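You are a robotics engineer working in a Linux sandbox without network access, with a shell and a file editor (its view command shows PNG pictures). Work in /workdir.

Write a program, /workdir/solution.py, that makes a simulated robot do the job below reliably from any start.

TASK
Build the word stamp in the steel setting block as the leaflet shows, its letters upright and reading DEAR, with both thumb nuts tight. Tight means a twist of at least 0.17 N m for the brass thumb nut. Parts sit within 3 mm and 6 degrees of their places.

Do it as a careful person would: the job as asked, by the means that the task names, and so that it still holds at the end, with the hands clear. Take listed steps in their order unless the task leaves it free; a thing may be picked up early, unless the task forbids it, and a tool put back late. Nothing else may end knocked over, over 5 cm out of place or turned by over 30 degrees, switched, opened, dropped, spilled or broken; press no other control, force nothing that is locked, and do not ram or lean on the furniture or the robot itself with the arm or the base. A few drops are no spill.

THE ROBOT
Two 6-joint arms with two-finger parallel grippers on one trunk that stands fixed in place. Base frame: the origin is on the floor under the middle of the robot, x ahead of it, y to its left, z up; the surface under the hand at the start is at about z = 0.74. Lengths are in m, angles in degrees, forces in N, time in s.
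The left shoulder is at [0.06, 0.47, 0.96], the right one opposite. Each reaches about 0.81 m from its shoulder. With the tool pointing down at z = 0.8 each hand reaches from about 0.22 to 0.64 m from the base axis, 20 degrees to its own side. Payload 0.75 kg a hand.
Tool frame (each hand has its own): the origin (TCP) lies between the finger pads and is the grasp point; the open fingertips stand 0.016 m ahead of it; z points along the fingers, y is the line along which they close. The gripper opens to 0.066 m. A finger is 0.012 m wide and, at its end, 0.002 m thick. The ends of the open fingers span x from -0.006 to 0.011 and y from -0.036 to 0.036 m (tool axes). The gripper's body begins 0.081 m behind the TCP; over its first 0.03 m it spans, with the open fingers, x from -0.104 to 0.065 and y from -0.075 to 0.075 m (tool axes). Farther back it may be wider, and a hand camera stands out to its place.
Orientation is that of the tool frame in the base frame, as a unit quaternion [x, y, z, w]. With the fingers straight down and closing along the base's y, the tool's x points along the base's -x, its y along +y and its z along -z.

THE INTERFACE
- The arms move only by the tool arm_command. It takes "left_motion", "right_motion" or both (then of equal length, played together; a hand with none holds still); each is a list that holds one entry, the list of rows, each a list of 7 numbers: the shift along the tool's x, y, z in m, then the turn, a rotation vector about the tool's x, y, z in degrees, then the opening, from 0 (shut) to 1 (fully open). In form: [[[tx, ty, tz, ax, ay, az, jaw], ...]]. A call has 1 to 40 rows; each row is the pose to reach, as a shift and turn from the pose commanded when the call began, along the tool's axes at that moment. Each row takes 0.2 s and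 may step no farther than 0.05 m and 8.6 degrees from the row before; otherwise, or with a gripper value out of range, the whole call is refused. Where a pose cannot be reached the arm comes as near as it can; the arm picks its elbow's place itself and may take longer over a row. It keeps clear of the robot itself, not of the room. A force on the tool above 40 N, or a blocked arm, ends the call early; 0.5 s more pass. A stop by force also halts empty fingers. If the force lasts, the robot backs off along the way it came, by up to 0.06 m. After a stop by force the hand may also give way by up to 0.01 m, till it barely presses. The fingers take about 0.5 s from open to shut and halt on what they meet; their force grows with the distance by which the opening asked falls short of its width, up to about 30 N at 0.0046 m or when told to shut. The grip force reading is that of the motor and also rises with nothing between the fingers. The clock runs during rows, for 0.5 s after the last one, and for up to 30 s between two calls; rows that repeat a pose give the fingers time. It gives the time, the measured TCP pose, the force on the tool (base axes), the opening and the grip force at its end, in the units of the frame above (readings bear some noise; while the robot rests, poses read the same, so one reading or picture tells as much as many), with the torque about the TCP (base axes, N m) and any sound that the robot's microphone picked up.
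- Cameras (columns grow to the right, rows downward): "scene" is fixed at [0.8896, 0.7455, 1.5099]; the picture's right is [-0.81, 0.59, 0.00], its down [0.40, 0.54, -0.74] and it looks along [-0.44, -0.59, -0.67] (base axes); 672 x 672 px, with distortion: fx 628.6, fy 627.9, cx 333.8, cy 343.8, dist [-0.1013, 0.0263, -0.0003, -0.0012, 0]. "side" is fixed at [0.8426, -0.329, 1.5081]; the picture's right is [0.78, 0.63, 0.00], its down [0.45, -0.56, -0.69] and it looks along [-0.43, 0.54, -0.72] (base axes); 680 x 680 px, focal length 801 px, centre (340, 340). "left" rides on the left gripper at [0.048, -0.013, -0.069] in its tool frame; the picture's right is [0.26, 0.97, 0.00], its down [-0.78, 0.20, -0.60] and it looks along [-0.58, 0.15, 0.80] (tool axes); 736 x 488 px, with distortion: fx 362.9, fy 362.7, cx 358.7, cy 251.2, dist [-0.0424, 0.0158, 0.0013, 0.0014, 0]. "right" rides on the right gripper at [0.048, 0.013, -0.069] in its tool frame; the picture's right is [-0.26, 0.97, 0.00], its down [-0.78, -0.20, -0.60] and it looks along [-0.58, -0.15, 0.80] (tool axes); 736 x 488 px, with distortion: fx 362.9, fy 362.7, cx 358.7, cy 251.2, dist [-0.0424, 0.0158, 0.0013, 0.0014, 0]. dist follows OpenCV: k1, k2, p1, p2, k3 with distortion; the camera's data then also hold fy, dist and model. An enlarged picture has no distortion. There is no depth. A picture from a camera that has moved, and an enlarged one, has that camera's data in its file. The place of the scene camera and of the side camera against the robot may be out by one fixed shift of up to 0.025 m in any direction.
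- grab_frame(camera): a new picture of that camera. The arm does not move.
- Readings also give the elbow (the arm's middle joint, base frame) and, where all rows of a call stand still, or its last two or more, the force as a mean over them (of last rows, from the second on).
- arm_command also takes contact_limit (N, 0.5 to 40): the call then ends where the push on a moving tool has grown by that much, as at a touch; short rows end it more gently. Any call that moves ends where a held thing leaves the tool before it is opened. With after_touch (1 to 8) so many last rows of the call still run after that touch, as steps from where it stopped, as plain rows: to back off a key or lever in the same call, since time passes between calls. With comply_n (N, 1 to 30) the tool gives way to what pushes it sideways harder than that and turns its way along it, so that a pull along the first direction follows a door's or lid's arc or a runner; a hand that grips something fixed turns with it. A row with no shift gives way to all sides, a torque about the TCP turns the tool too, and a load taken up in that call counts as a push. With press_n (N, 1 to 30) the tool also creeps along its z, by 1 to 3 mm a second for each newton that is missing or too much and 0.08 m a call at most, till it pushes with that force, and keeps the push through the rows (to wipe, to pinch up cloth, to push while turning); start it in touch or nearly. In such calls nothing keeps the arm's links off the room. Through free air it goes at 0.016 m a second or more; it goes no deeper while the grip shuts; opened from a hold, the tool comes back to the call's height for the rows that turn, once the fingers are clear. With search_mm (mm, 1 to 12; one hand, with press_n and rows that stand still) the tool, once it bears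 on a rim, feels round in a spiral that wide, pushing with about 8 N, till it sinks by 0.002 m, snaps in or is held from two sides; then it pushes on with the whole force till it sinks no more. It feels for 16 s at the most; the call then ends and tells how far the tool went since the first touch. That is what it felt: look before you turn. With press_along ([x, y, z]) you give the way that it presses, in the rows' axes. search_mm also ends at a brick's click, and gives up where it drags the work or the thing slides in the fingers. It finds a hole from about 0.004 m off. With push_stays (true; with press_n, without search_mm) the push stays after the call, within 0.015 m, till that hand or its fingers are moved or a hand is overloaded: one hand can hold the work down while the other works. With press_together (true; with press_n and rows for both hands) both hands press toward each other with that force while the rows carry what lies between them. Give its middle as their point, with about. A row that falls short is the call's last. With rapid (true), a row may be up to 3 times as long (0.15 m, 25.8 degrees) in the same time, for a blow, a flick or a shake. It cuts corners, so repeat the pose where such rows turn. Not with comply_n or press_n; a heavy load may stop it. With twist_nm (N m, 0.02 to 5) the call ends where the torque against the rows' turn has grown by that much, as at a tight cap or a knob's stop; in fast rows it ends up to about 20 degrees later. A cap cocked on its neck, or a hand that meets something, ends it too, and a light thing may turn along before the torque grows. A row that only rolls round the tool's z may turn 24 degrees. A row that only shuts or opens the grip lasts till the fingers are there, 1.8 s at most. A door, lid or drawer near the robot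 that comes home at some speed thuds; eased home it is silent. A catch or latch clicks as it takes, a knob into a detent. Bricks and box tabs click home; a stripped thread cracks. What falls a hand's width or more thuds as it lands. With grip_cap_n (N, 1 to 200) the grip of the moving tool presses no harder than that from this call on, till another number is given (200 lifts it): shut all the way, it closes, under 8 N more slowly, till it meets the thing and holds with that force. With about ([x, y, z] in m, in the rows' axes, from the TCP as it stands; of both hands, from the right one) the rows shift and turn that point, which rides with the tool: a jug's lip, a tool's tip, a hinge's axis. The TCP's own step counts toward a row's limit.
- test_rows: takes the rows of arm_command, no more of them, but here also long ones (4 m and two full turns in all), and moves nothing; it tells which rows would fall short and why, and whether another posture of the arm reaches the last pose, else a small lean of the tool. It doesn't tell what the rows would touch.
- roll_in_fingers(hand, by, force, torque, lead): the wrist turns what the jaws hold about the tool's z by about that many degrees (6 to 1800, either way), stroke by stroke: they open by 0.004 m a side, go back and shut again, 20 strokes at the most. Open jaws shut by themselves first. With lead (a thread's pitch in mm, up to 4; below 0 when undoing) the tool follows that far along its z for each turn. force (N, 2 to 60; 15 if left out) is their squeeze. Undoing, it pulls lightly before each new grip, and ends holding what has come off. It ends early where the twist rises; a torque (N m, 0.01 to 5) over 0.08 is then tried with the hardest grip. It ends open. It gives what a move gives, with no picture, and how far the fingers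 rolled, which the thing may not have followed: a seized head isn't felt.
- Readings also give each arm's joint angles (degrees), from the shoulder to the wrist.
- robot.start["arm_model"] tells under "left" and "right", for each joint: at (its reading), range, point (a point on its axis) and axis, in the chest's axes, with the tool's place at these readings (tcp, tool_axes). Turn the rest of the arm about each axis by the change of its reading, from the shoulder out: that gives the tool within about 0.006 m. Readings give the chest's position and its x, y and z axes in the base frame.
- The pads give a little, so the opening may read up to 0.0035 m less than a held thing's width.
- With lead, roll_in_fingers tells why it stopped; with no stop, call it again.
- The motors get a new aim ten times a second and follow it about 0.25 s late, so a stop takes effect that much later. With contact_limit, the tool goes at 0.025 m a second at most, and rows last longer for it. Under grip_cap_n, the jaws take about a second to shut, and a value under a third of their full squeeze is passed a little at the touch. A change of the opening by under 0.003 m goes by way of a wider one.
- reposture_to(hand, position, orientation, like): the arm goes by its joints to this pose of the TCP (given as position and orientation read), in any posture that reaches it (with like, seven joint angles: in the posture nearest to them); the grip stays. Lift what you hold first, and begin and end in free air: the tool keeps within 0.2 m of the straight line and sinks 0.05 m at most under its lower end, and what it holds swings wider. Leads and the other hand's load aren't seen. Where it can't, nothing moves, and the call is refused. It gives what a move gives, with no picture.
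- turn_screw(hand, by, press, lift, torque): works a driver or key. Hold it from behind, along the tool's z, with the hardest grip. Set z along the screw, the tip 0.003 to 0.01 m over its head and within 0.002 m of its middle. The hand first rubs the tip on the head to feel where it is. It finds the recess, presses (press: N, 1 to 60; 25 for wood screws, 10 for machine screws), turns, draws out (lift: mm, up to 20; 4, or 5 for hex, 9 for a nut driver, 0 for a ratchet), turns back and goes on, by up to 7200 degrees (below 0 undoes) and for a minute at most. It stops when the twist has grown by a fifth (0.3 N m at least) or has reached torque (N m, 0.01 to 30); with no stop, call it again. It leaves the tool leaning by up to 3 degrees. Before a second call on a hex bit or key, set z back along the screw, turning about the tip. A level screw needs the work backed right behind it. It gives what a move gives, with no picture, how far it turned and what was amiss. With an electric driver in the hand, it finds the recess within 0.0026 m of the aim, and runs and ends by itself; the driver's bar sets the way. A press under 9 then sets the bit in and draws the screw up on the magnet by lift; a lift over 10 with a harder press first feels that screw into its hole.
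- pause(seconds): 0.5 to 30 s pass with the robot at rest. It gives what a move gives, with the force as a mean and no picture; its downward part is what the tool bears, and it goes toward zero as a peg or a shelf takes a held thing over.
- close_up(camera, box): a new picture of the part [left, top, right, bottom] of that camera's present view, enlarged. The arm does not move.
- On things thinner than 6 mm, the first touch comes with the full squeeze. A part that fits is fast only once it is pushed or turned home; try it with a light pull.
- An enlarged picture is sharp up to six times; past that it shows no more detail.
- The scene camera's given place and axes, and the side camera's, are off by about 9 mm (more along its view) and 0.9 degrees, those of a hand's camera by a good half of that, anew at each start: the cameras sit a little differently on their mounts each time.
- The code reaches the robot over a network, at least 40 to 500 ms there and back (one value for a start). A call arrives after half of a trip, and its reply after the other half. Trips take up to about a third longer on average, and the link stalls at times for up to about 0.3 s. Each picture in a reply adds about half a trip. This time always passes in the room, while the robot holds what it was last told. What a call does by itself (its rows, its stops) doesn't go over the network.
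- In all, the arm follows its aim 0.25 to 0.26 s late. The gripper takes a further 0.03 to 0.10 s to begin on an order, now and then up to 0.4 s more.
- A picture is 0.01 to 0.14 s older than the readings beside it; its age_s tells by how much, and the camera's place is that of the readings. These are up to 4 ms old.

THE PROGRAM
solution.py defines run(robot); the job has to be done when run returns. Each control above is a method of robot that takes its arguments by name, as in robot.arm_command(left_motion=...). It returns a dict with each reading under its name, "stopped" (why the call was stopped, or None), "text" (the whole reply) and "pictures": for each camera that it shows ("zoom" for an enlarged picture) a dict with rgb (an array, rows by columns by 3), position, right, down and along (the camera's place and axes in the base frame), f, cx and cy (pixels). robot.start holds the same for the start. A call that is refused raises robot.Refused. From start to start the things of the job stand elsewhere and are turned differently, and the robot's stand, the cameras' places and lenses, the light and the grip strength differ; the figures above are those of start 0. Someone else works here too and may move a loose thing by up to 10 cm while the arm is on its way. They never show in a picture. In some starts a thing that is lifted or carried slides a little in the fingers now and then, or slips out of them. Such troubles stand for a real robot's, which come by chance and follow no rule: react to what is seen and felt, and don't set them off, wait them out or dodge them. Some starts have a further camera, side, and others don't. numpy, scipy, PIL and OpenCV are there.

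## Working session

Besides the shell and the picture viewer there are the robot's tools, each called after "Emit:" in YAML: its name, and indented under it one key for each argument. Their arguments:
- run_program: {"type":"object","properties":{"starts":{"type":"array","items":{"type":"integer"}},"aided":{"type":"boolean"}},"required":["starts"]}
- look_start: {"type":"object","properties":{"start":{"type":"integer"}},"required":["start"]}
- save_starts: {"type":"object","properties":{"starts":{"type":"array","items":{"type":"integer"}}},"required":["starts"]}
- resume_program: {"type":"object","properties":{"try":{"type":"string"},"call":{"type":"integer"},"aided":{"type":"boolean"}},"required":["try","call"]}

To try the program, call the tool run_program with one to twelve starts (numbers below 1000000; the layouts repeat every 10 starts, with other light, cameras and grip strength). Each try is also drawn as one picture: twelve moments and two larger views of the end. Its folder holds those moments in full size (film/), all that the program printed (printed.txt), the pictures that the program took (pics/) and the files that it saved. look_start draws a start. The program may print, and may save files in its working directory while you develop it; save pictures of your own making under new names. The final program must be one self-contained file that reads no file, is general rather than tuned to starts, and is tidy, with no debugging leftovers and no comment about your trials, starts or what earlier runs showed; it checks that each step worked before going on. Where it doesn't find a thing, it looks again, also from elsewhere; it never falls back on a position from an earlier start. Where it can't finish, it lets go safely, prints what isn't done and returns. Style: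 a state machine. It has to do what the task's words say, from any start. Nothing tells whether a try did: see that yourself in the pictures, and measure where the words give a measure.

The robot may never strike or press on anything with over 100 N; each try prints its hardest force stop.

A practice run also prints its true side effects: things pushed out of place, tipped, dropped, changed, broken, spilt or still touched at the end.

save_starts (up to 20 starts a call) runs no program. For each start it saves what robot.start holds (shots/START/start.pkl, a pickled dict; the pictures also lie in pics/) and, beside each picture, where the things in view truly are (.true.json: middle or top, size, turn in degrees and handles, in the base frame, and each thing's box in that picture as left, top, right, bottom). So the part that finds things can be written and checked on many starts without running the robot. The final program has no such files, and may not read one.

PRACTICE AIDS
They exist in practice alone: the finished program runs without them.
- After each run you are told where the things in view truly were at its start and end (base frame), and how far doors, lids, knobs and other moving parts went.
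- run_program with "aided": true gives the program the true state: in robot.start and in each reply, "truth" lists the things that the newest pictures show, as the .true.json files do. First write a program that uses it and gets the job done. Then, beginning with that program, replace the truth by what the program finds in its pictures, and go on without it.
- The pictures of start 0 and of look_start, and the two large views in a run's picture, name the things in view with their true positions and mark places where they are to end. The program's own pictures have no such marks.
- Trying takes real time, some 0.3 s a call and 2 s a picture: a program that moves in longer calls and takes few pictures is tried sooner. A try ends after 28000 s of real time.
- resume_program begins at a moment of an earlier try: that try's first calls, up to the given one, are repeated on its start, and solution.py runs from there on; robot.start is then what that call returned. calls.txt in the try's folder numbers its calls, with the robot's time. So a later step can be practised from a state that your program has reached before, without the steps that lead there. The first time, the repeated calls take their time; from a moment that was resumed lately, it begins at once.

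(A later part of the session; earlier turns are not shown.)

Emit:
run_program:
  starts: [122,123,124,125,126,127,128,129,130,131,132,133]

```text
start 122: the program ran to its end; ended at 1395 s after 510 calls; force stops 0; side effects: none; picture: runs/041_start122/film.png
truly, at the start (base frame, m): steel setting block middle [0.479, 0.066, 0.748], turned -94.0 degrees; letter frame middle [0.399, 0.099, 0.765], turned -82.0 degrees; letter block middle [0.457, -0.047, 0.756], turned -80.0 degrees; letter block middle [0.48, 0.241, 0.756], turned 49.0 degrees; letter block middle [0.394, 0.221, 0.756], turned 143.0 degrees; letter block middle [0.457, 0.192, 0.756], turned 176.0 degrees; red stamp handle middle [0.315, 0.123, 0.768], turned -101.0 degrees; brass thumb nut middle [0.394, -0.058, 0.747], turned -11.0 degrees; brass thumb nut middle [0.388, -0.124, 0.747], turned -10.0 degrees; teal cipher disc middle [0.39, -0.205, 0.746], turned 12.0 degrees; white end cap middle [0.315, -0.215, 0.75], turned 90.0 degrees; yellow cipher disc middle [0.47, -0.205, 0.746], turned 137.0 degrees; stamp leaflet middle [0.367, 0.493, 0.873], turned -88.0 degrees; pencil middle [0.621, -0.04, 0.827], turned 91.0 degrees; colored pencil middle [0.621, -0.031, 0.826], turned 90.0 degrees; colored pencil middle [0.621, -0.023, 0.827], turned 89.0 degrees
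truly, at the end (base frame, m): steel setting block middle [0.451, 0.092, 0.748], turned -93.0 degrees; letter frame middle [0.451, 0.092, 0.775], turned -93.0 degrees; letter block middle [0.452, 0.125, 0.763], turned -93.0 degrees; letter block middle [0.451, 0.103, 0.763], turned -93.0 degrees; letter block middle [0.45, 0.082, 0.763], turned -92.0 degrees; letter block middle [0.449, 0.06, 0.763], turned -93.0 degrees; red stamp handle middle [0.45, 0.093, 0.807], turned -93.0 degrees; brass thumb nut middle [0.33, 0.02, 0.753], turned 29.0 degrees; brass thumb nut middle [0.388, -0.124, 0.747], turned -10.0 degrees; stamp leaflet middle [0.367, 0.493, 0.873], turned -88.0 degrees; steel knurled nut middle [0.312, -0.29, 0.747], turned 90.0 degrees; maple bridge middle [0.33, -0.405, 0.745], turned -87.0 degrees; white end cap middle [0.315, -0.215, 0.75], turned 90.0 degrees; red cipher disc middle [0.39, -0.285, 0.746], turned -176.0 degrees; green iron foot middle [0.435, -0.405, 0.81], turned -90.0 degrees; teal cipher disc middle [0.39, -0.205, 0.746], turned 12.0 degrees
truly, parts that move: ink pad lid turns from 0 (shut) to 178 (open) degrees: 178 at the start, 178 to 178 on the way, 178 at the end
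The frame is put in place.
The letter D is put in place.
The letter E is put in place.
The letter A is put in place.
The letter R is put in place.
verify: the handle is not where it was left
The handle is put in place.
insert: the left arm was stopped: stopped in row 11 (left hand): the held thing left the tool; the commanded pose is now the measured one
pick: the first nut is not where it was
choose: not found: [first nut]
choose: not found: [first nut]
choose: not found: [first nut]
Not done: the first nut is not put in place.
Not done: the first nut is not run down.
Not done: the second nut is not put in place.
Not done: the second nut is not made snug.
Not done: the first nut is not tightened.
Not done: the second nut is not tightened.

start 123: the program ran to its end; ended at 1456 s after 704 calls; force stops 0; side effects: none; picture: runs/041_start123/film.png
truly, at the start (base frame, m): steel setting block middle [0.485, 0.052, 0.748], turned -107.0 degrees; letter frame middle [0.391, 0.09, 0.765], turned -86.0 degrees; letter block middle [0.406, -0.097, 0.756], turned 71.0 degrees; letter block middle [0.438, 0.228, 0.756], turned -71.0 degrees; letter block middle [0.301, 0.188, 0.756], turned -160.0 degrees; letter block middle [0.491, 0.183, 0.756], turned 106.0 degrees; red stamp handle middle [0.309, 0.091, 0.768], turned 79.0 degrees; brass thumb nut middle [0.356, -0.07, 0.747], turned 106.0 degrees; brass thumb nut middle [0.351, -0.132, 0.747], turned 167.0 degrees; white end cap middle [0.315, -0.215, 0.75], turned 90.0 degrees; teal cipher disc middle [0.39, -0.205, 0.746], turned 12.0 degrees; steel knurled nut middle [0.312, -0.29, 0.747], turned 90.0 degrees; yellow cipher disc middle [0.47, -0.205, 0.746], turned 137.0 degrees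; red cipher disc middle [0.39, -0.285, 0.746], turned -176.0 degrees; purple cipher disc middle [0.47, -0.285, 0.746], turned -82.0 degrees; pencil middle [0.621, -0.04, 0.827], turned 91.0 degrees
truly, at the end (base frame, m): steel setting block middle [0.463, 0.023, 0.748], turned -109.0 degrees; letter frame middle [0.463, 0.023, 0.775], turned 70.0 degrees; letter block middle [0.474, 0.054, 0.763], turned -110.0 degrees; letter block middle [0.467, 0.033, 0.763], turned -110.0 degrees; letter block middle [0.46, 0.013, 0.763], turned -111.0 degrees; letter block middle [0.452, -0.007, 0.763], turned -110.0 degrees; red stamp handle middle [0.463, 0.023, 0.807], turned 71.0 degrees; brass thumb nut middle [0.445, -0.027, 0.796], turned 112.0 degrees; brass thumb nut middle [0.482, 0.074, 0.795], turned 137.0 degrees; steel knurled nut middle [0.312, -0.29, 0.747], turned 90.0 degrees; stamp leaflet middle [0.387, 0.502, 0.873], turned -90.0 degrees; maple bridge middle [0.33, -0.405, 0.745], turned -87.0 degrees; white end cap middle [0.315, -0.215, 0.75], turned 90.0 degrees; red cipher disc middle [0.39, -0.285, 0.746], turned -176.0 degrees; green iron foot middle [0.435, -0.405, 0.81], turned -90.0 degrees; teal cipher disc middle [0.39, -0.205, 0.746], turned 12.0 degrees
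truly, parts that move: ink pad lid turns from 0 (shut) to 178 (open) degrees: 178 at the start, 178 to 178 on the way, 178 at the end
insert: the left arm was stopped: stopped in row 15 (left hand): the held thing left the tool; the commanded pose is now the measured one
pick: the frame is not where it was
pick: the frame is not where it was
pick: the frame is not where it was
The frame did not go in.
The frame is put in place.
The letter D is put in place.
The letter E is put in place.
The letter A is put in place.
The letter R is put in place.
The handle is put in place.
The first nut is put in place.
The first nut is run down.
The second nut is put in place.
screw: the fingers do not come to rest round the second nut
The second nut is made snug.
The first nut is tightened.
The second nut is tightened.

start 124: the program ran to its end; ended at 1366 s after 641 calls; force stops 0; side effects: none; picture: runs/041_start124/film.png
truly, at the start (base frame, m): steel setting block middle [0.497, 0.081, 0.748], turned -88.0 degrees; letter frame middle [0.393, 0.024, 0.765], turned -94.0 degrees; letter block middle [0.516, -0.073, 0.756], turned 40.0 degrees; letter block middle [0.369, 0.183, 0.756], turned 25.0 degrees; letter block middle [0.292, 0.137, 0.756], turned -59.0 degrees; letter block middle [0.374, 0.137, 0.756], turned 114.0 degrees; red stamp handle middle [0.312, 0.034, 0.768], turned 63.0 degrees; brass thumb nut middle [0.327, -0.171, 0.747], turned 82.0 degrees; brass thumb nut middle [0.459, -0.1, 0.747], turned 84.0 degrees; white end cap middle [0.315, -0.215, 0.75], turned 90.0 degrees; teal cipher disc middle [0.39, -0.205, 0.746], turned 12.0 degrees; yellow cipher disc middle [0.47, -0.205, 0.746], turned 137.0 degrees; steel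 knurled nut middle [0.312, -0.29, 0.747], turned 90.0 degrees; red cipher disc middle [0.39, -0.285, 0.746], turned -176.0 degrees; purple cipher disc middle [0.47, -0.285, 0.746], turned -82.0 degrees; pencil middle [0.621, -0.04, 0.827], turned 91.0 degrees
truly, at the end (base frame, m): steel setting block middle [0.47, 0.101, 0.748], turned -84.0 degrees; letter frame middle [0.504, 0.104, 0.767], turned -84.0 degrees; letter block middle [0.49, 0.134, 0.771], turned -83.0 degrees; letter block middle [0.492, 0.113, 0.771], turned -83.0 degrees; letter block middle [0.495, 0.092, 0.77], turned -83.0 degrees; letter block middle [0.498, 0.07, 0.77], turned -84.0 degrees; red stamp handle middle [0.536, 0.108, 0.758], turned 97.0 degrees; brass thumb nut middle [0.518, 0.16, 0.762], turned 26.0 degrees; brass thumb nut middle [0.532, 0.053, 0.76], turned 171.0 degrees; steel knurled nut middle [0.312, -0.29, 0.747], turned 90.0 degrees; stamp leaflet middle [0.378, 0.504, 0.873], turned -91.0 degrees; maple bridge middle [0.33, -0.405, 0.745], turned -87.0 degrees; white end cap middle [0.315, -0.215, 0.75], turned 90.0 degrees; red cipher disc middle [0.39, -0.285, 0.746], turned -176.0 degrees; green iron foot middle [0.435, -0.405, 0.81], turned -90.0 degrees; teal cipher disc middle [0.39, -0.205, 0.746], turned 12.0 degrees
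truly, parts that move: ink pad lid turns from 0 (shut) to 178 (open) degrees: 178 at the start, 178 to 178 on the way, 178 at the end
The frame did not go in.
The frame is put in place.
The letter D is put in place.
The letter E is put in place.
The letter A is put in place.
The letter R is put in place.
The handle is put in place.
The first nut is put in place.
The first nut is run down.
set_down: the right arm was stopped: stopped in row 11 (right hand): the held thing left the tool; the commanded pose is now the measured one
insert: the left arm was stopped: stopped in row 11 (left hand): the held thing left the tool; the commanded pose is now the measured one
insert: the left arm was stopped: stopped in row 16 (left hand): the held thing left the tool; the commanded pose is now the measured one
The second nut is put in place.
screw: the hand was pushed off the second nut
screw: the setting block is not where it was
screw: the hand was pushed off the second nut
screw: the setting block is not where it was
Not done: the second nut is not made snug.
Not done: the first nut is not tightened.
Not done: the second nut is not tightened.

start 125: the program ran to its end; ended at 1591 s after 749 calls; force stops 0; side effects: none; picture: runs/041_start125/film.png
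truly, at the start (base frame, m): steel setting block middle [0.463, 0.152, 0.748], turned -91.0 degrees; letter frame middle [0.363, 0.138, 0.765], turned -86.0 degrees; letter block middle [0.407, -0.083, 0.756], turned 69.0 degrees; letter block middle [0.296, 0.093, 0.756], turned 25.0 degrees; letter block middle [0.427, 0.283, 0.756], turned 115.0 degrees; letter block middle [0.39, 0.24, 0.756], turned 1.0 degrees; red stamp handle middle [0.302, -0.036, 0.768], turned -97.0 degrees; brass thumb nut middle [0.461, 0.028, 0.747], turned -142.0 degrees; brass thumb nut middle [0.367, -0.006, 0.747], turned -155.0 degrees; white end cap middle [0.315, -0.165, 0.75], turned 90.0 degrees; teal cipher disc middle [0.39, -0.155, 0.746], turned 12.0 degrees; yellow cipher disc middle [0.47, -0.155, 0.746], turned 137.0 degrees; red cipher disc middle [0.39, -0.235, 0.746], turned -176.0 degrees; steel knurled nut middle [0.312, -0.24, 0.747], turned 90.0 degrees; used-up tape core middle [0.545, 0.27, 0.749], turned 90.0 degrees; purple cipher disc middle [0.47, -0.235, 0.746], turned -82.0 degrees
truly, at the end (base frame, m): steel setting block middle [0.468, 0.151, 0.748], turned -92.0 degrees; letter frame middle [0.468, 0.151, 0.775], turned -92.0 degrees; letter block middle [0.469, 0.184, 0.763], turned -92.0 degrees; letter block middle [0.468, 0.162, 0.763], turned -92.0 degrees; letter block middle [0.467, 0.141, 0.763], turned -92.0 degrees; letter block middle [0.466, 0.119, 0.763], turned -92.0 degrees; red stamp handle middle [0.468, 0.151, 0.807], turned -92.0 degrees; brass thumb nut middle [0.47, 0.205, 0.796], turned -45.0 degrees; brass thumb nut middle [0.465, 0.098, 0.795], turned -174.0 degrees; maple bridge middle [0.33, -0.355, 0.745], turned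 -87.0 degrees; steel knurled nut middle [0.312, -0.24, 0.747], turned 90.0 degrees; stamp leaflet middle [0.381, 0.551, 0.873], turned -92.0 degrees; green iron foot middle [0.435, -0.355, 0.81], turned -90.0 degrees; red cipher disc middle [0.39, -0.235, 0.746], turned -176.0 degrees; brass post middle [0.472, -0.491, 0.799], turned 90.0 degrees; white end cap middle [0.315, -0.165, 0.75], turned 90.0 degrees
truly, parts that move: ink pad lid turns from 0 (shut) to 178 (open) degrees: 178 at the start, 178 to 178 on the way, 178 at the end
The frame is put in place.
The letter D is put in place.
The letter E is put in place.
The letter A is put in place.
The letter R is put in place.
The handle is put in place.
The first nut is put in place.
The first nut is run down.
The second nut is put in place.
The second nut is made snug.
screw: the hand was pushed off the first nut
screw: the fingers do not come to rest round the first nut
screw: the hand was pushed off the first nut
screw: the hand was pushed off the first nut
screw: the hand was pushed off the first nut
screw: the hand was pushed off the first nut
screw: the hand was pushed off the first nut
Not done: the first nut is not tightened.
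Not done: the second nut is not tightened.

start 126: the program ran to its end; ended at 1544 s after 775 calls; force stops 0; side effects: none; picture: runs/041_start126/film.png
truly, at the start (base frame, m): steel setting block middle [0.474, 0.08, 0.748], turned -65.0 degrees; letter frame middle [0.367, 0.163, 0.765], turned -89.0 degrees; letter block middle [0.318, -0.09, 0.756], turned 80.0 degrees; letter block middle [0.312, 0.153, 0.756], turned -144.0 degrees; letter block middle [0.311, 0.249, 0.756], turned -99.0 degrees; letter block middle [0.501, 0.249, 0.756], turned -115.0 degrees; red stamp handle middle [0.292, 0.038, 0.768], turned -107.0 degrees; brass thumb nut middle [0.368, -0.029, 0.747], turned 172.0 degrees; brass thumb nut middle [0.318, -0.164, 0.747], turned -78.0 degrees; white end cap middle [0.315, -0.215, 0.75], turned 90.0 degrees; teal cipher disc middle [0.39, -0.205, 0.746], turned 12.0 degrees; steel knurled nut middle [0.312, -0.29, 0.747], turned 90.0 degrees; yellow cipher disc middle [0.47, -0.205, 0.746], turned 137.0 degrees; red cipher disc middle [0.39, -0.285, 0.746], turned -176.0 degrees; used-up tape core middle [0.545, 0.22, 0.749], turned 90.0 degrees; purple cipher disc middle [0.47, -0.285, 0.746], turned -82.0 degrees
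truly, at the end (base frame, m): steel setting block middle [0.446, 0.102, 0.748], turned -66.0 degrees; letter frame middle [0.446, 0.102, 0.775], turned -66.0 degrees; letter block middle [0.433, 0.132, 0.763], turned -66.0 degrees; letter block middle [0.442, 0.112, 0.763], turned -66.0 degrees; letter block middle [0.451, 0.092, 0.763], turned -66.0 degrees; letter block middle [0.459, 0.073, 0.763], turned -66.0 degrees; red stamp handle middle [0.446, 0.102, 0.807], turned -66.0 degrees; brass thumb nut middle [0.424, 0.152, 0.795], turned -77.0 degrees; brass thumb nut middle [0.468, 0.053, 0.795], turned 30.0 degrees; steel knurled nut middle [0.312, -0.29, 0.747], turned 90.0 degrees; stamp leaflet middle [0.387, 0.502, 0.873], turned -90.0 degrees; maple bridge middle [0.33, -0.405, 0.745], turned -87.0 degrees; white end cap middle [0.315, -0.215, 0.75], turned 90.0 degrees; red cipher disc middle [0.39, -0.285, 0.746], turned -176.0 degrees; green iron foot middle [0.435, -0.405, 0.81], turned -90.0 degrees; teal cipher disc middle [0.39, -0.205, 0.746], turned 12.0 degrees
truly, parts that move: ink pad lid turns from 0 (shut) to 178 (open) degrees: 178 at the start, 178 to 178 on the way, 178 at the end
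The frame is put in place.
pick: the letter D is not where it was
The letter D is put in place.
The letter E is put in place.
The letter A is put in place.
The letter R is put in place.
The handle did not go in.
The handle is put in place.
The first nut is put in place.
screw: the fingers do not come to rest round the first nut
screw: the fingers do not come to rest round the first nut
screw: the fingers do not come to rest round the first nut
The first nut is run down.
The second nut is put in place.
screw: the fingers do not come to rest round the second nut
The second nut is made snug.
The first nut is tightened.
The second nut is tightened.

start 127: the program ran to its end; ended at 1245 s after 603 calls; force stops 0; side effects: none; picture: runs/041_start127/film.png
truly, at the start (base frame, m): steel setting block middle [0.484, 0.0, 0.748], turned 73.0 degrees; letter frame middle [0.376, -0.012, 0.765], turned -85.0 degrees; letter block middle [0.367, -0.132, 0.756], turned 178.0 degrees; letter block middle [0.457, 0.168, 0.756], turned -2.0 degrees; letter block middle [0.357, 0.22, 0.756], turned 70.0 degrees; letter block middle [0.32, 0.022, 0.756], turned -90.0 degrees; red stamp handle middle [0.298, 0.153, 0.768], turned 98.0 degrees; brass thumb nut middle [0.374, 0.097, 0.747], turned -16.0 degrees; brass thumb nut middle [0.293, -0.093, 0.747], turned 112.0 degrees; used-up tape core middle [0.545, 0.22, 0.749], turned 90.0 degrees; white end cap middle [0.315, -0.215, 0.75], turned 90.0 degrees; teal cipher disc middle [0.39, -0.205, 0.746], turned 12.0 degrees; ink pad lid middle [0.571, 0.31, 0.743], turned to 178.0 degrees (shut 0.0, open 178.0); yellow cipher disc middle [0.47, -0.205, 0.746], turned 137.0 degrees; stamp leaflet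 middle [0.378, 0.492, 0.873], turned -93.0 degrees; tape spool middle [0.617, 0.062, 0.784], turned 160.0 degrees
truly, at the end (base frame, m): steel setting block middle [0.46, 0.015, 0.748], turned 73.0 degrees; letter frame middle [0.46, 0.015, 0.775], turned -107.0 degrees; letter block middle [0.469, 0.046, 0.763], turned -107.0 degrees; letter block middle [0.463, 0.025, 0.763], turned -107.0 degrees; letter block middle [0.457, 0.005, 0.763], turned -107.0 degrees; letter block middle [0.45, -0.015, 0.763], turned -107.0 degrees; red stamp handle middle [0.459, 0.016, 0.807], turned 73.0 degrees; brass thumb nut middle [0.476, 0.067, 0.795], turned 31.0 degrees; brass thumb nut middle [0.444, -0.036, 0.795], turned 90.0 degrees; stamp leaflet middle [0.378, 0.492, 0.873], turned -93.0 degrees; steel knurled nut middle [0.312, -0.29, 0.747], turned 90.0 degrees; maple bridge middle [0.33, -0.405, 0.745], turned -87.0 degrees; white end cap middle [0.315, -0.215, 0.75], turned 90.0 degrees; red cipher disc middle [0.39, -0.285, 0.746], turned -176.0 degrees; green iron foot middle [0.435, -0.405, 0.81], turned -90.0 degrees; teal cipher disc middle [0.39, -0.205, 0.746], turned 12.0 degrees
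truly, parts that move: ink pad lid turns from 0 (shut) to 178 (open) degrees: 178 at the start, 178 to 178 on the way, 178 at the end
insert: the setting block is not where it was
The frame is put in place.
The letter D is put in place.
The letter E is put in place.
The letter A is put in place.
The letter R is put in place.
pick: the handle is not where it was
The handle did not go in.
The handle did not go in.
The handle is put in place.
The first nut is put in place.
The first nut is run down.
The second nut is put in place.
The second nut is made snug.
The first nut is tightened.
The second nut is tightened.

start 128: the program ran to its end; ended at 1863 s after 793 calls; force stops 0; side effects: none; picture: runs/041_start128/film.png
truly, at the start (base frame, m): steel setting block middle [0.426, 0.14, 0.748], turned -123.0 degrees; letter frame middle [0.292, -0.003, 0.765], turned -77.0 degrees; letter block middle [0.395, 0.329, 0.756], turned 22.0 degrees; letter block middle [0.502, 0.303, 0.756], turned -89.0 degrees; letter block middle [0.32, 0.335, 0.756], turned -1.0 degrees; letter block middle [0.418, 0.258, 0.756], turned 48.0 degrees; red stamp handle middle [0.299, 0.215, 0.768], turned -84.0 degrees; brass thumb nut middle [0.412, 0.015, 0.747], turned -77.0 degrees; brass thumb nut middle [0.517, -0.003, 0.747], turned 36.0 degrees; white end cap middle [0.315, -0.115, 0.75], turned 90.0 degrees; teal cipher disc middle [0.39, -0.105, 0.746], turned 12.0 degrees; stamp leaflet middle [0.367, 0.595, 0.873], turned -91.0 degrees; steel knurled nut middle [0.312, -0.19, 0.747], turned 90.0 degrees; yellow cipher disc middle [0.47, -0.105, 0.746], turned 137.0 degrees; red cipher disc middle [0.39, -0.185, 0.746], turned -176.0 degrees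; purple cipher disc middle [0.47, -0.185, 0.746], turned -82.0 degrees
truly, at the end (base frame, m): steel setting block middle [0.435, 0.135, 0.748], turned -135.0 degrees; letter frame middle [0.435, 0.135, 0.775], turned -135.0 degrees; letter block middle [0.459, 0.157, 0.763], turned -135.0 degrees; letter block middle [0.443, 0.142, 0.763], turned -136.0 degrees; letter block middle [0.428, 0.127, 0.763], turned -135.0 degrees; letter block middle [0.412, 0.112, 0.763], turned -136.0 degrees; red stamp handle middle [0.435, 0.134, 0.808], turned -136.0 degrees; brass thumb nut middle [0.397, 0.097, 0.795], turned 67.0 degrees; brass thumb nut middle [0.474, 0.173, 0.798], turned 38.0 degrees; maple bridge middle [0.33, -0.305, 0.745], turned -87.0 degrees; brass post middle [0.472, -0.441, 0.799], turned 90.0 degrees; green iron foot middle [0.435, -0.305, 0.81], turned -90.0 degrees; steel knurled nut middle [0.312, -0.19, 0.747], turned 90.0 degrees; white cipher disc middle [0.39, -0.455, 0.746], turned -129.0 degrees; brass post middle [0.472, -0.489, 0.799], turned 90.0 degrees; stamp leaflet middle [0.367, 0.595, 0.873], turned -91.0 degrees
truly, parts that move: ink pad lid turns from 0 (shut) to 178 (open) degrees: 178 at the start, 178 to 178 on the way, 178 at the end
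The frame is put in place.
The letter D is put in place.
The letter E is put in place.
The letter A is put in place.
The letter R is put in place.
The handle is put in place.
The first nut is put in place.
screw: the fingers do not come to rest round the first nut
The first nut is run down.
The second nut is put in place.
screw: the fingers do not come to rest round the second nut
The second nut is put in place.
screw: the fingers do not come to rest round the second nut
screw: the fingers do not come to rest round the second nut
screw: the fingers do not come to rest round the second nut
screw: the hand was pushed off the second nut
screw: the hand was pushed off the second nut
Not done: the second nut is not made snug.
Not done: the first nut is not tightened.
Not done: the second nut is not tightened.

start 129: the program ran to its end; ended at 1410 s after 667 calls; force stops 0; side effects: none; picture: runs/041_start129/film.png
truly, at the start (base frame, m): steel setting block middle [0.455, 0.17, 0.748], turned -90.0 degrees; letter frame middle [0.369, 0.102, 0.765], turned -89.0 degrees; letter block middle [0.516, 0.213, 0.756], turned -138.0 degrees; letter block middle [0.376, 0.332, 0.756], turned 151.0 degrees; letter block middle [0.418, 0.019, 0.756], turned -170.0 degrees; letter block middle [0.492, 0.293, 0.756], turned 28.0 degrees; red stamp handle middle [0.307, 0.214, 0.768], turned -98.0 degrees; brass thumb nut middle [0.383, -0.03, 0.747], turned 19.0 degrees; brass thumb nut middle [0.489, 0.012, 0.747], turned -103.0 degrees; white end cap middle [0.315, -0.115, 0.75], turned 90.0 degrees; teal cipher disc middle [0.39, -0.105, 0.746], turned 12.0 degrees; yellow cipher disc middle [0.47, -0.105, 0.746], turned 137.0 degrees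; red cipher disc middle [0.39, -0.185, 0.746], turned -176.0 degrees; steel knurled nut middle [0.312, -0.19, 0.747], turned 90.0 degrees; purple cipher disc middle [0.47, -0.185, 0.746], turned -82.0 degrees; used-up tape core middle [0.545, 0.32, 0.749], turned 90.0 degrees
truly, at the end (base frame, m): steel setting block middle [0.457, 0.169, 0.748], turned -90.0 degrees; letter frame middle [0.457, 0.169, 0.775], turned -90.0 degrees; letter block middle [0.458, 0.201, 0.763], turned -90.0 degrees; letter block middle [0.458, 0.179, 0.763], turned -90.0 degrees; letter block middle [0.457, 0.158, 0.763], turned -90.0 degrees; letter block middle [0.457, 0.137, 0.763], turned -91.0 degrees; red stamp handle middle [0.457, 0.169, 0.807], turned -90.0 degrees; brass thumb nut middle [0.458, 0.223, 0.795], turned 178.0 degrees; brass thumb nut middle [0.457, 0.115, 0.795], turned 103.0 degrees; maple bridge middle [0.33, -0.305, 0.745], turned -87.0 degrees; brass post middle [0.472, -0.441, 0.799], turned 90.0 degrees; green iron foot middle [0.435, -0.305, 0.81], turned -90.0 degrees; steel knurled nut middle [0.312, -0.19, 0.747], turned 90.0 degrees; white cipher disc middle [0.39, -0.455, 0.746], turned -129.0 degrees; brass post middle [0.472, -0.489, 0.799], turned 90.0 degrees; stamp leaflet middle [0.367, 0.587, 0.873], turned -94.0 degrees
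truly, parts that move: ink pad lid turns from 0 (shut) to 178 (open) degrees: 178 at the start, 178 to 178 on the way, 178 at the end
The frame is put in place.
The letter D is put in place.
The letter E is put in place.
The letter A is put in place.
The letter R is put in place.
The handle did not go in.
The handle is put in place.
The first nut is put in place.
The first nut is run down.
The second nut is put in place.
The second nut is made snug.
screw: the hand was pushed off the first nut
screw: the hand was pushed off the first nut
screw: the hand was pushed off the first nut
The first nut is tightened.
The second nut is tightened.

start 130: the program ran to its end; ended at 1339 s after 673 calls; force stops 0; side effects: none; picture: runs/041_start130/film.png
truly, at the start (base frame, m): steel setting block middle [0.481, 0.105, 0.748], turned -102.0 degrees; letter frame middle [0.368, 0.1, 0.765], turned 87.0 degrees; letter block middle [0.478, 0.227, 0.756], turned -171.0 degrees; letter block middle [0.331, -0.166, 0.756], turned -86.0 degrees; letter block middle [0.314, 0.216, 0.756], turned 6.0 degrees; letter block middle [0.297, -0.02, 0.756], turned -150.0 degrees; red stamp handle middle [0.493, -0.062, 0.768], turned 17.0 degrees; brass thumb nut middle [0.442, -0.136, 0.747], turned -88.0 degrees; brass thumb nut middle [0.289, 0.085, 0.747], turned -176.0 degrees; stamp leaflet middle [0.39, 0.479, 0.873], turned -90.0 degrees; used-up tape core middle [0.545, 0.22, 0.749], turned 90.0 degrees; white end cap middle [0.315, -0.215, 0.75], turned 90.0 degrees; ink pad lid middle [0.571, 0.31, 0.743], turned to 178.0 degrees (shut 0.0, open 178.0); teal cipher disc middle [0.39, -0.205, 0.746], turned 12.0 degrees; yellow cipher disc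 middle [0.47, -0.205, 0.746], turned 137.0 degrees; colored pencil middle [0.621, -0.023, 0.827], turned 89.0 degrees
truly, at the end (base frame, m): steel setting block middle [0.471, 0.112, 0.748], turned -102.0 degrees; letter frame middle [0.471, 0.112, 0.775], turned 77.0 degrees; letter block middle [0.478, 0.143, 0.763], turned -103.0 degrees; letter block middle [0.474, 0.122, 0.763], turned -102.0 degrees; letter block middle [0.469, 0.101, 0.763], turned -102.0 degrees; letter block middle [0.464, 0.08, 0.763], turned -102.0 degrees; red stamp handle middle [0.471, 0.111, 0.807], turned 77.0 degrees; brass thumb nut middle [0.483, 0.164, 0.796], turned -17.0 degrees; brass thumb nut middle [0.459, 0.059, 0.795], turned 176.0 degrees; stamp leaflet middle [0.39, 0.479, 0.873], turned -90.0 degrees; steel knurled nut middle [0.312, -0.29, 0.747], turned 90.0 degrees; maple bridge middle [0.33, -0.405, 0.745], turned -87.0 degrees; white end cap middle [0.315, -0.215, 0.75], turned 90.0 degrees; red cipher disc middle [0.39, -0.285, 0.746], turned -176.0 degrees; green iron foot middle [0.435, -0.405, 0.81], turned -90.0 degrees; teal cipher disc middle [0.39, -0.205, 0.746], turned 12.0 degrees
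truly, parts that move: ink pad lid turns from 0 (shut) to 178 (open) degrees: 178 at the start, 178 to 178 on the way, 178 at the end
The frame did not go in.
The frame is put in place.
The letter D is put in place.
The letter E is put in place.
The letter A is put in place.
The letter R is put in place.
The handle is put in place.
The first nut is put in place.
The first nut is run down.
The second nut is put in place.
screw: the hand was pushed off the second nut
The second nut is made snug.
The first nut is tightened.
The second nut is tightened.
The first nut is tightened.

start 131: the program ran to its end; ended at 1436 s after 674 calls; force stops 0; side effects: none; picture: runs/041_start131/film.png
truly, at the start (base frame, m): steel setting block middle [0.456, 0.107, 0.748], turned -94.0 degrees; letter frame middle [0.28, -0.066, 0.765], turned -71.0 degrees; letter block middle [0.45, -0.036, 0.756], turned 113.0 degrees; letter block middle [0.439, 0.238, 0.756], turned -27.0 degrees; letter block middle [0.49, 0.248, 0.756], turned -174.0 degrees; letter block middle [0.44, 0.286, 0.756], turned -19.0 degrees; red stamp handle middle [0.308, 0.11, 0.768], turned -100.0 degrees; brass thumb nut middle [0.319, 0.267, 0.747], turned -33.0 degrees; brass thumb nut middle [0.372, 0.214, 0.747], turned -50.0 degrees; stamp leaflet middle [0.378, 0.535, 0.873], turned -88.0 degrees; teal cipher disc middle [0.39, -0.155, 0.746], turned 12.0 degrees; white end cap middle [0.315, -0.165, 0.75], turned 90.0 degrees; ink pad lid middle [0.571, 0.36, 0.743], turned to 178.0 degrees (shut 0.0, open 178.0); yellow cipher disc middle [0.47, -0.155, 0.746], turned 137.0 degrees; used-up tape core middle [0.545, 0.27, 0.749], turned 90.0 degrees; paste tub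 middle [0.58, 0.48, 0.755], turned 90.0 degrees
truly, at the end (base frame, m): steel setting block middle [0.472, 0.098, 0.748], turned -103.0 degrees; letter frame middle [0.472, 0.099, 0.775], turned -103.0 degrees; letter block middle [0.479, 0.13, 0.763], turned -103.0 degrees; letter block middle [0.475, 0.109, 0.763], turned -103.0 degrees; letter block middle [0.47, 0.088, 0.763], turned -103.0 degrees; letter block middle [0.465, 0.067, 0.763], turned -103.0 degrees; red stamp handle middle [0.472, 0.099, 0.807], turned -103.0 degrees; brass thumb nut middle [0.485, 0.151, 0.795], turned 148.0 degrees; brass thumb nut middle [0.46, 0.046, 0.795], turned -104.0 degrees; maple bridge middle [0.33, -0.355, 0.745], turned -87.0 degrees; steel knurled nut middle [0.312, -0.24, 0.747], turned 90.0 degrees; stamp leaflet middle [0.378, 0.535, 0.873], turned -88.0 degrees; green iron foot middle [0.435, -0.355, 0.81], turned -90.0 degrees; red cipher disc middle [0.39, -0.235, 0.746], turned -176.0 degrees; brass post middle [0.472, -0.491, 0.799], turned 90.0 degrees; white end cap middle [0.315, -0.165, 0.75], turned 90.0 degrees
truly, parts that move: ink pad lid turns from 0 (shut) to 178 (open) degrees: 178 at the start, 178 to 178 on the way, 178 at the end
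The frame is put in place.
The letter D is put in place.
The letter E is put in place.
The letter A is put in place.
The letter R is put in place.
The handle is put in place.
The first nut is put in place.
The first nut is run down.
The second nut is put in place.
screw: the fingers do not come to rest round the second nut
The second nut is made snug.
screw: the hand was pushed off the first nut
screw: the hand was pushed off the first nut
screw: the hand was pushed off the first nut
The first nut is tightened.
The second nut is tightened.

start 132: the program ran to its end; ended at 1388 s after 654 calls; force stops 0; side effects: none; picture: runs/041_start132/film.png
truly, at the start (base frame, m): steel setting block middle [0.479, 0.066, 0.748], turned -94.0 degrees; letter frame middle [0.399, 0.099, 0.765], turned -82.0 degrees; letter block middle [0.457, -0.047, 0.756], turned -80.0 degrees; letter block middle [0.48, 0.241, 0.756], turned 49.0 degrees; letter block middle [0.394, 0.221, 0.756], turned 143.0 degrees; letter block middle [0.457, 0.192, 0.756], turned 176.0 degrees; red stamp handle middle [0.315, 0.123, 0.768], turned -101.0 degrees; brass thumb nut middle [0.394, -0.058, 0.747], turned -11.0 degrees; brass thumb nut middle [0.388, -0.124, 0.747], turned -10.0 degrees; white end cap middle [0.315, -0.215, 0.75], turned 90.0 degrees; teal cipher disc middle [0.39, -0.205, 0.746], turned 12.0 degrees; yellow cipher disc middle [0.47, -0.205, 0.746], turned 137.0 degrees; steel knurled nut middle [0.312, -0.29, 0.747], turned 90.0 degrees; red cipher disc middle [0.39, -0.285, 0.746], turned -176.0 degrees; purple cipher disc middle [0.47, -0.285, 0.746], turned -82.0 degrees; pencil middle [0.621, -0.04, 0.827], turned 91.0 degrees
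truly, at the end (base frame, m): steel setting block middle [0.448, 0.091, 0.748], turned -94.0 degrees; letter frame middle [0.448, 0.091, 0.775], turned -94.0 degrees; letter block middle [0.451, 0.123, 0.763], turned -95.0 degrees; letter block middle [0.449, 0.102, 0.763], turned -95.0 degrees; letter block middle [0.447, 0.081, 0.763], turned -95.0 degrees; letter block middle [0.446, 0.059, 0.763], turned -94.0 degrees; red stamp handle middle [0.448, 0.091, 0.807], turned -95.0 degrees; brass thumb nut middle [0.444, 0.038, 0.795], turned 103.0 degrees; brass thumb nut middle [0.452, 0.145, 0.795], turned 50.0 degrees; stamp leaflet middle [0.367, 0.493, 0.873], turned -88.0 degrees; steel knurled nut middle [0.312, -0.29, 0.747], turned 90.0 degrees; maple bridge middle [0.33, -0.405, 0.745], turned -87.0 degrees; white end cap middle [0.315, -0.215, 0.75], turned 90.0 degrees; red cipher disc middle [0.39, -0.285, 0.746], turned -176.0 degrees; green iron foot middle [0.435, -0.405, 0.81], turned -90.0 degrees; teal cipher disc middle [0.39, -0.205, 0.746], turned 12.0 degrees
truly, parts that move: ink pad lid turns from 0 (shut) to 178 (open) degrees: 178 at the start, 178 to 178 on the way, 178 at the end
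The frame is put in place.
The letter D is put in place.
The letter E is put in place.
The letter A is put in place.
The letter R is put in place.
The handle did not go in.
The handle is put in place.
The first nut is put in place.
The first nut is run down.
insert: the left arm was stopped: stopped in row 10 (left hand): the held thing left the tool; the commanded pose is now the measured one
The second nut is put in place.
screw: the hand was pushed off the second nut
The second nut is made snug.
The first nut is tightened.
The second nut is tightened.

start 133: the program ran to its end; ended at 587 s after 235 calls; force stops 0; side effects: none; picture: runs/041_start133/film.png
truly, at the start (base frame, m): steel setting block middle [0.485, 0.053, 0.748], turned -107.0 degrees; letter frame middle [0.391, 0.09, 0.765], turned -86.0 degrees; letter block middle [0.406, -0.097, 0.756], turned 71.0 degrees; letter block middle [0.438, 0.228, 0.756], turned -71.0 degrees; letter block middle [0.301, 0.188, 0.756], turned -160.0 degrees; letter block middle [0.491, 0.183, 0.756], turned 107.0 degrees; red stamp handle middle [0.309, 0.091, 0.768], turned 79.0 degrees; brass thumb nut middle [0.356, -0.07, 0.747], turned 106.0 degrees; brass thumb nut middle [0.351, -0.132, 0.747], turned 167.0 degrees; white end cap middle [0.315, -0.215, 0.75], turned 90.0 degrees; teal cipher disc middle [0.39, -0.205, 0.746], turned 12.0 degrees; yellow cipher disc middle [0.47, -0.205, 0.746], turned 137.0 degrees; steel knurled nut middle [0.312, -0.29, 0.747], turned 90.0 degrees; red cipher disc middle [0.39, -0.285, 0.746], turned -176.0 degrees; used-up tape core middle [0.545, 0.22, 0.749], turned 90.0 degrees; purple cipher disc middle [0.47, -0.285, 0.746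], turned -82.0 degrees
truly, at the end (base frame, m): steel setting block middle [0.454, 0.08, 0.748], turned -106.0 degrees; letter frame middle [0.454, 0.081, 0.775], turned -106.0 degrees; letter block middle [0.462, 0.112, 0.763], turned -105.0 degrees; letter block middle [0.438, 0.228, 0.756], turned -71.0 degrees; letter block middle [0.301, 0.188, 0.756], turned -160.0 degrees; letter block middle [0.491, 0.183, 0.756], turned 107.0 degrees; red stamp handle middle [0.309, 0.091, 0.768], turned 79.0 degrees; brass thumb nut middle [0.356, -0.07, 0.747], turned 106.0 degrees; brass thumb nut middle [0.351, -0.132, 0.747], turned 167.0 degrees; steel knurled nut middle [0.312, -0.29, 0.747], turned 90.0 degrees; stamp leaflet middle [0.387, 0.502, 0.873], turned -90.0 degrees; maple bridge middle [0.33, -0.405, 0.745], turned -87.0 degrees; red cipher disc middle [0.39, -0.285, 0.746], turned -176.0 degrees; white end cap middle [0.315, -0.215, 0.75], turned 90.0 degrees; green iron foot middle [0.435, -0.405, 0.81], turned -90.0 degrees; teal cipher disc middle [0.39, -0.205, 0.746], turned 12.0 degrees
truly, parts that move: ink pad lid turns from 0 (shut) to 178 (open) degrees: 178 at the start, 178 to 178 on the way, 178 at the end
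The frame did not go in.
The frame is put in place.
The letter D is put in place.
choose: not found: [letter E]
choose: not found: [letter E]
choose: not found: [letter E]
Not done: the letter E is not put in place.
Not done: the letter A is not put in place.
Not done: the letter R is not put in place.
Not done: the handle is not put in place.
Not done: the first nut is not put in place.
Not done: the first nut is not run down.
Not done: the second nut is not put in place.
Not done: the second nut is not made snug.
Not done: the first nut is not tightened.
Not done: the second nut is not tightened.
```

```bash
cd /workdir && cat tools/scr.py; cat tools/brief.py; grep -n "^==\|TROUBLE\|>>" runs/041_start125/log.txt | tail -50
```

```text
"""scr.py run [from] [to]: screwing lines of a log"""
import sys,re
a=int(sys.argv[2]) if len(sys.argv)>2 else 0; b=int(sys.argv[3]) if len(sys.argv)>3 else 10**9; n=0; on=False; w=''
for l in open(sys.argv[1]+'/log.txt'):
    m=re.match(r'\s+#(\d+).* w (\S+) g (\S+)',l)
    if m: n=int(m[1]); w=m[2]+'/'+m[3]
    if l.startswith('=='): on='SCREW' in l or 'INSERT' in l and 'nut' in l
    if a<=n<=b and (on and re.match(r'\s+(roll|wound|sector|surprise|inserted)|==',l) or l.startswith(('!!','>>'))):
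        print(n,re.sub(r'\s+',' ',l).replace('[ ','[').replace(' ]',']').replace('stopped in ','').replace('; the commanded pose is now the measured one','').strip()[:190],w if 'roll*' in l else '')
"""brief.py run [from] [to]: condensed log"""
import sys,re
L=open(sys.argv[1]+'/log.txt').read().split('\n'); a=int(sys.argv[2]) if len(sys.argv)>2 else 0; b=int(sys.argv[3]) if len(sys.argv)>3 else 10**9
n=0; last=''; out=[]
def sq(s): return re.sub(r'\s+',' ',s).replace('[ ','[').replace(' ]',']').strip()
for l in L:
    m=re.match(r'\s+#(\d+) t(\d+) (\w) (\w+) xyz (\[.*?\]) F (\[.*?\]) w (\S+) g (\S+) ?(.*)',l)
    if m: n=int(m[1])
    if not a<=n<=b: continue
    if m:
        F=[float(v) for v in m[6][1:-1].split()]
        out.append('#%s%s F%.0f w%s %s'%(m[1],m[3],F[2],m[7],m[9][:70]))
    elif l.strip().startswith('off '):
        v=[float(x) for x in re.findall(r'-?\d+\.\d*',l)]
        t=' (%.1f %.1f %.1f|%.1f)'%(v[0],v[1],v[2],v[5])
        if out and not out[-1].endswith(t): out[-1]+=t
    elif 'trim' in l: out[-1]+=' T'
    elif 'centred' in l: out[-1]+=' C'+sq(l)[7:]
    else: out.append('\n'+sq(l)+'\n' if l.startswith('==') or '!!' in l else '\n'+sq(l))
print(re.sub(r'\n\s*;?\s*\n','\n','; '.join(out)).replace('; \n','\n'))
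1167:== INSERT second nut at 482 cpu 128
1213:== VERIFY second nut at 503 cpu 132
1220:== CHOOSE second nut at 504 cpu 133
1222:>> The second nut is put in place.
1224:== CHOOSE second nut at 504 cpu 133
1227:== SCREW second nut at 504 cpu 134
1364:>> The second nut is made snug.
1365:== CHOOSE second nut at 567 cpu 150
1368:== SCREW first nut at 567 cpu 151
1443:!! TROUBLE the hand was pushed off the first nut
1444:>> screw: the hand was pushed off the first nut
1445:== RECOVER first nut at 597 cpu 164
1450:== SURVEY first nut at 601 cpu 164
1451:== CHOOSE first nut at 601 cpu 164
1454:== SCREW first nut at 601 cpu 165
1515:!! TROUBLE the fingers do not come to rest round the first nut
1516:>> screw: the fingers do not come to rest round the first nut
1517:== RECOVER first nut at 627 cpu 177
1522:== SURVEY first nut at 631 cpu 177
1523:== CHOOSE first nut at 631 cpu 177
1526:== SCREW first nut at 631 cpu 178
1563:!! TROUBLE the hand was pushed off the first nut
1564:>> screw: the hand was pushed off the first nut
1565:== RECOVER first nut at 647 cpu 185
1570:== SURVEY first nut at 651 cpu 185
1571:== CHOOSE first nut at 651 cpu 185
1574:== SCREW first nut at 651 cpu 186
1609:!! TROUBLE the hand was pushed off the first nut
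1610:>> screw: the hand was pushed off the first nut
1611:== RECOVER first nut at 667 cpu 190
1616:== SURVEY first nut at 671 cpu 190
1617:== CHOOSE first nut at 671 cpu 190
1620:== SCREW first nut at 671 cpu 191
1650:!! TROUBLE the hand was pushed off the first nut
1651:>> screw: the hand was pushed off the first nut
1652:== RECOVER first nut at 684 cpu 196
1657:== SURVEY first nut at 688 cpu 196
1658:== CHOOSE first nut at 688 cpu 196
1661:== SCREW first nut at 688 cpu 198
1729:!! TROUBLE the hand was pushed off the first nut
1730:>> screw: the hand was pushed off the first nut
1731:== RECOVER first nut at 717 cpu 210
1736:== SURVEY first nut at 721 cpu 210
1737:== CHOOSE first nut at 721 cpu 210
1740:== SCREW first nut at 721 cpu 211
1804:!! TROUBLE the hand was pushed off the first nut
1805:>> screw: the hand was pushed off the first nut
1806:== RETREAT first nut at 748 cpu 220
1808:>> Not done: the first nut is not tightened.
1809:>> Not done: the second nut is not tightened.
```

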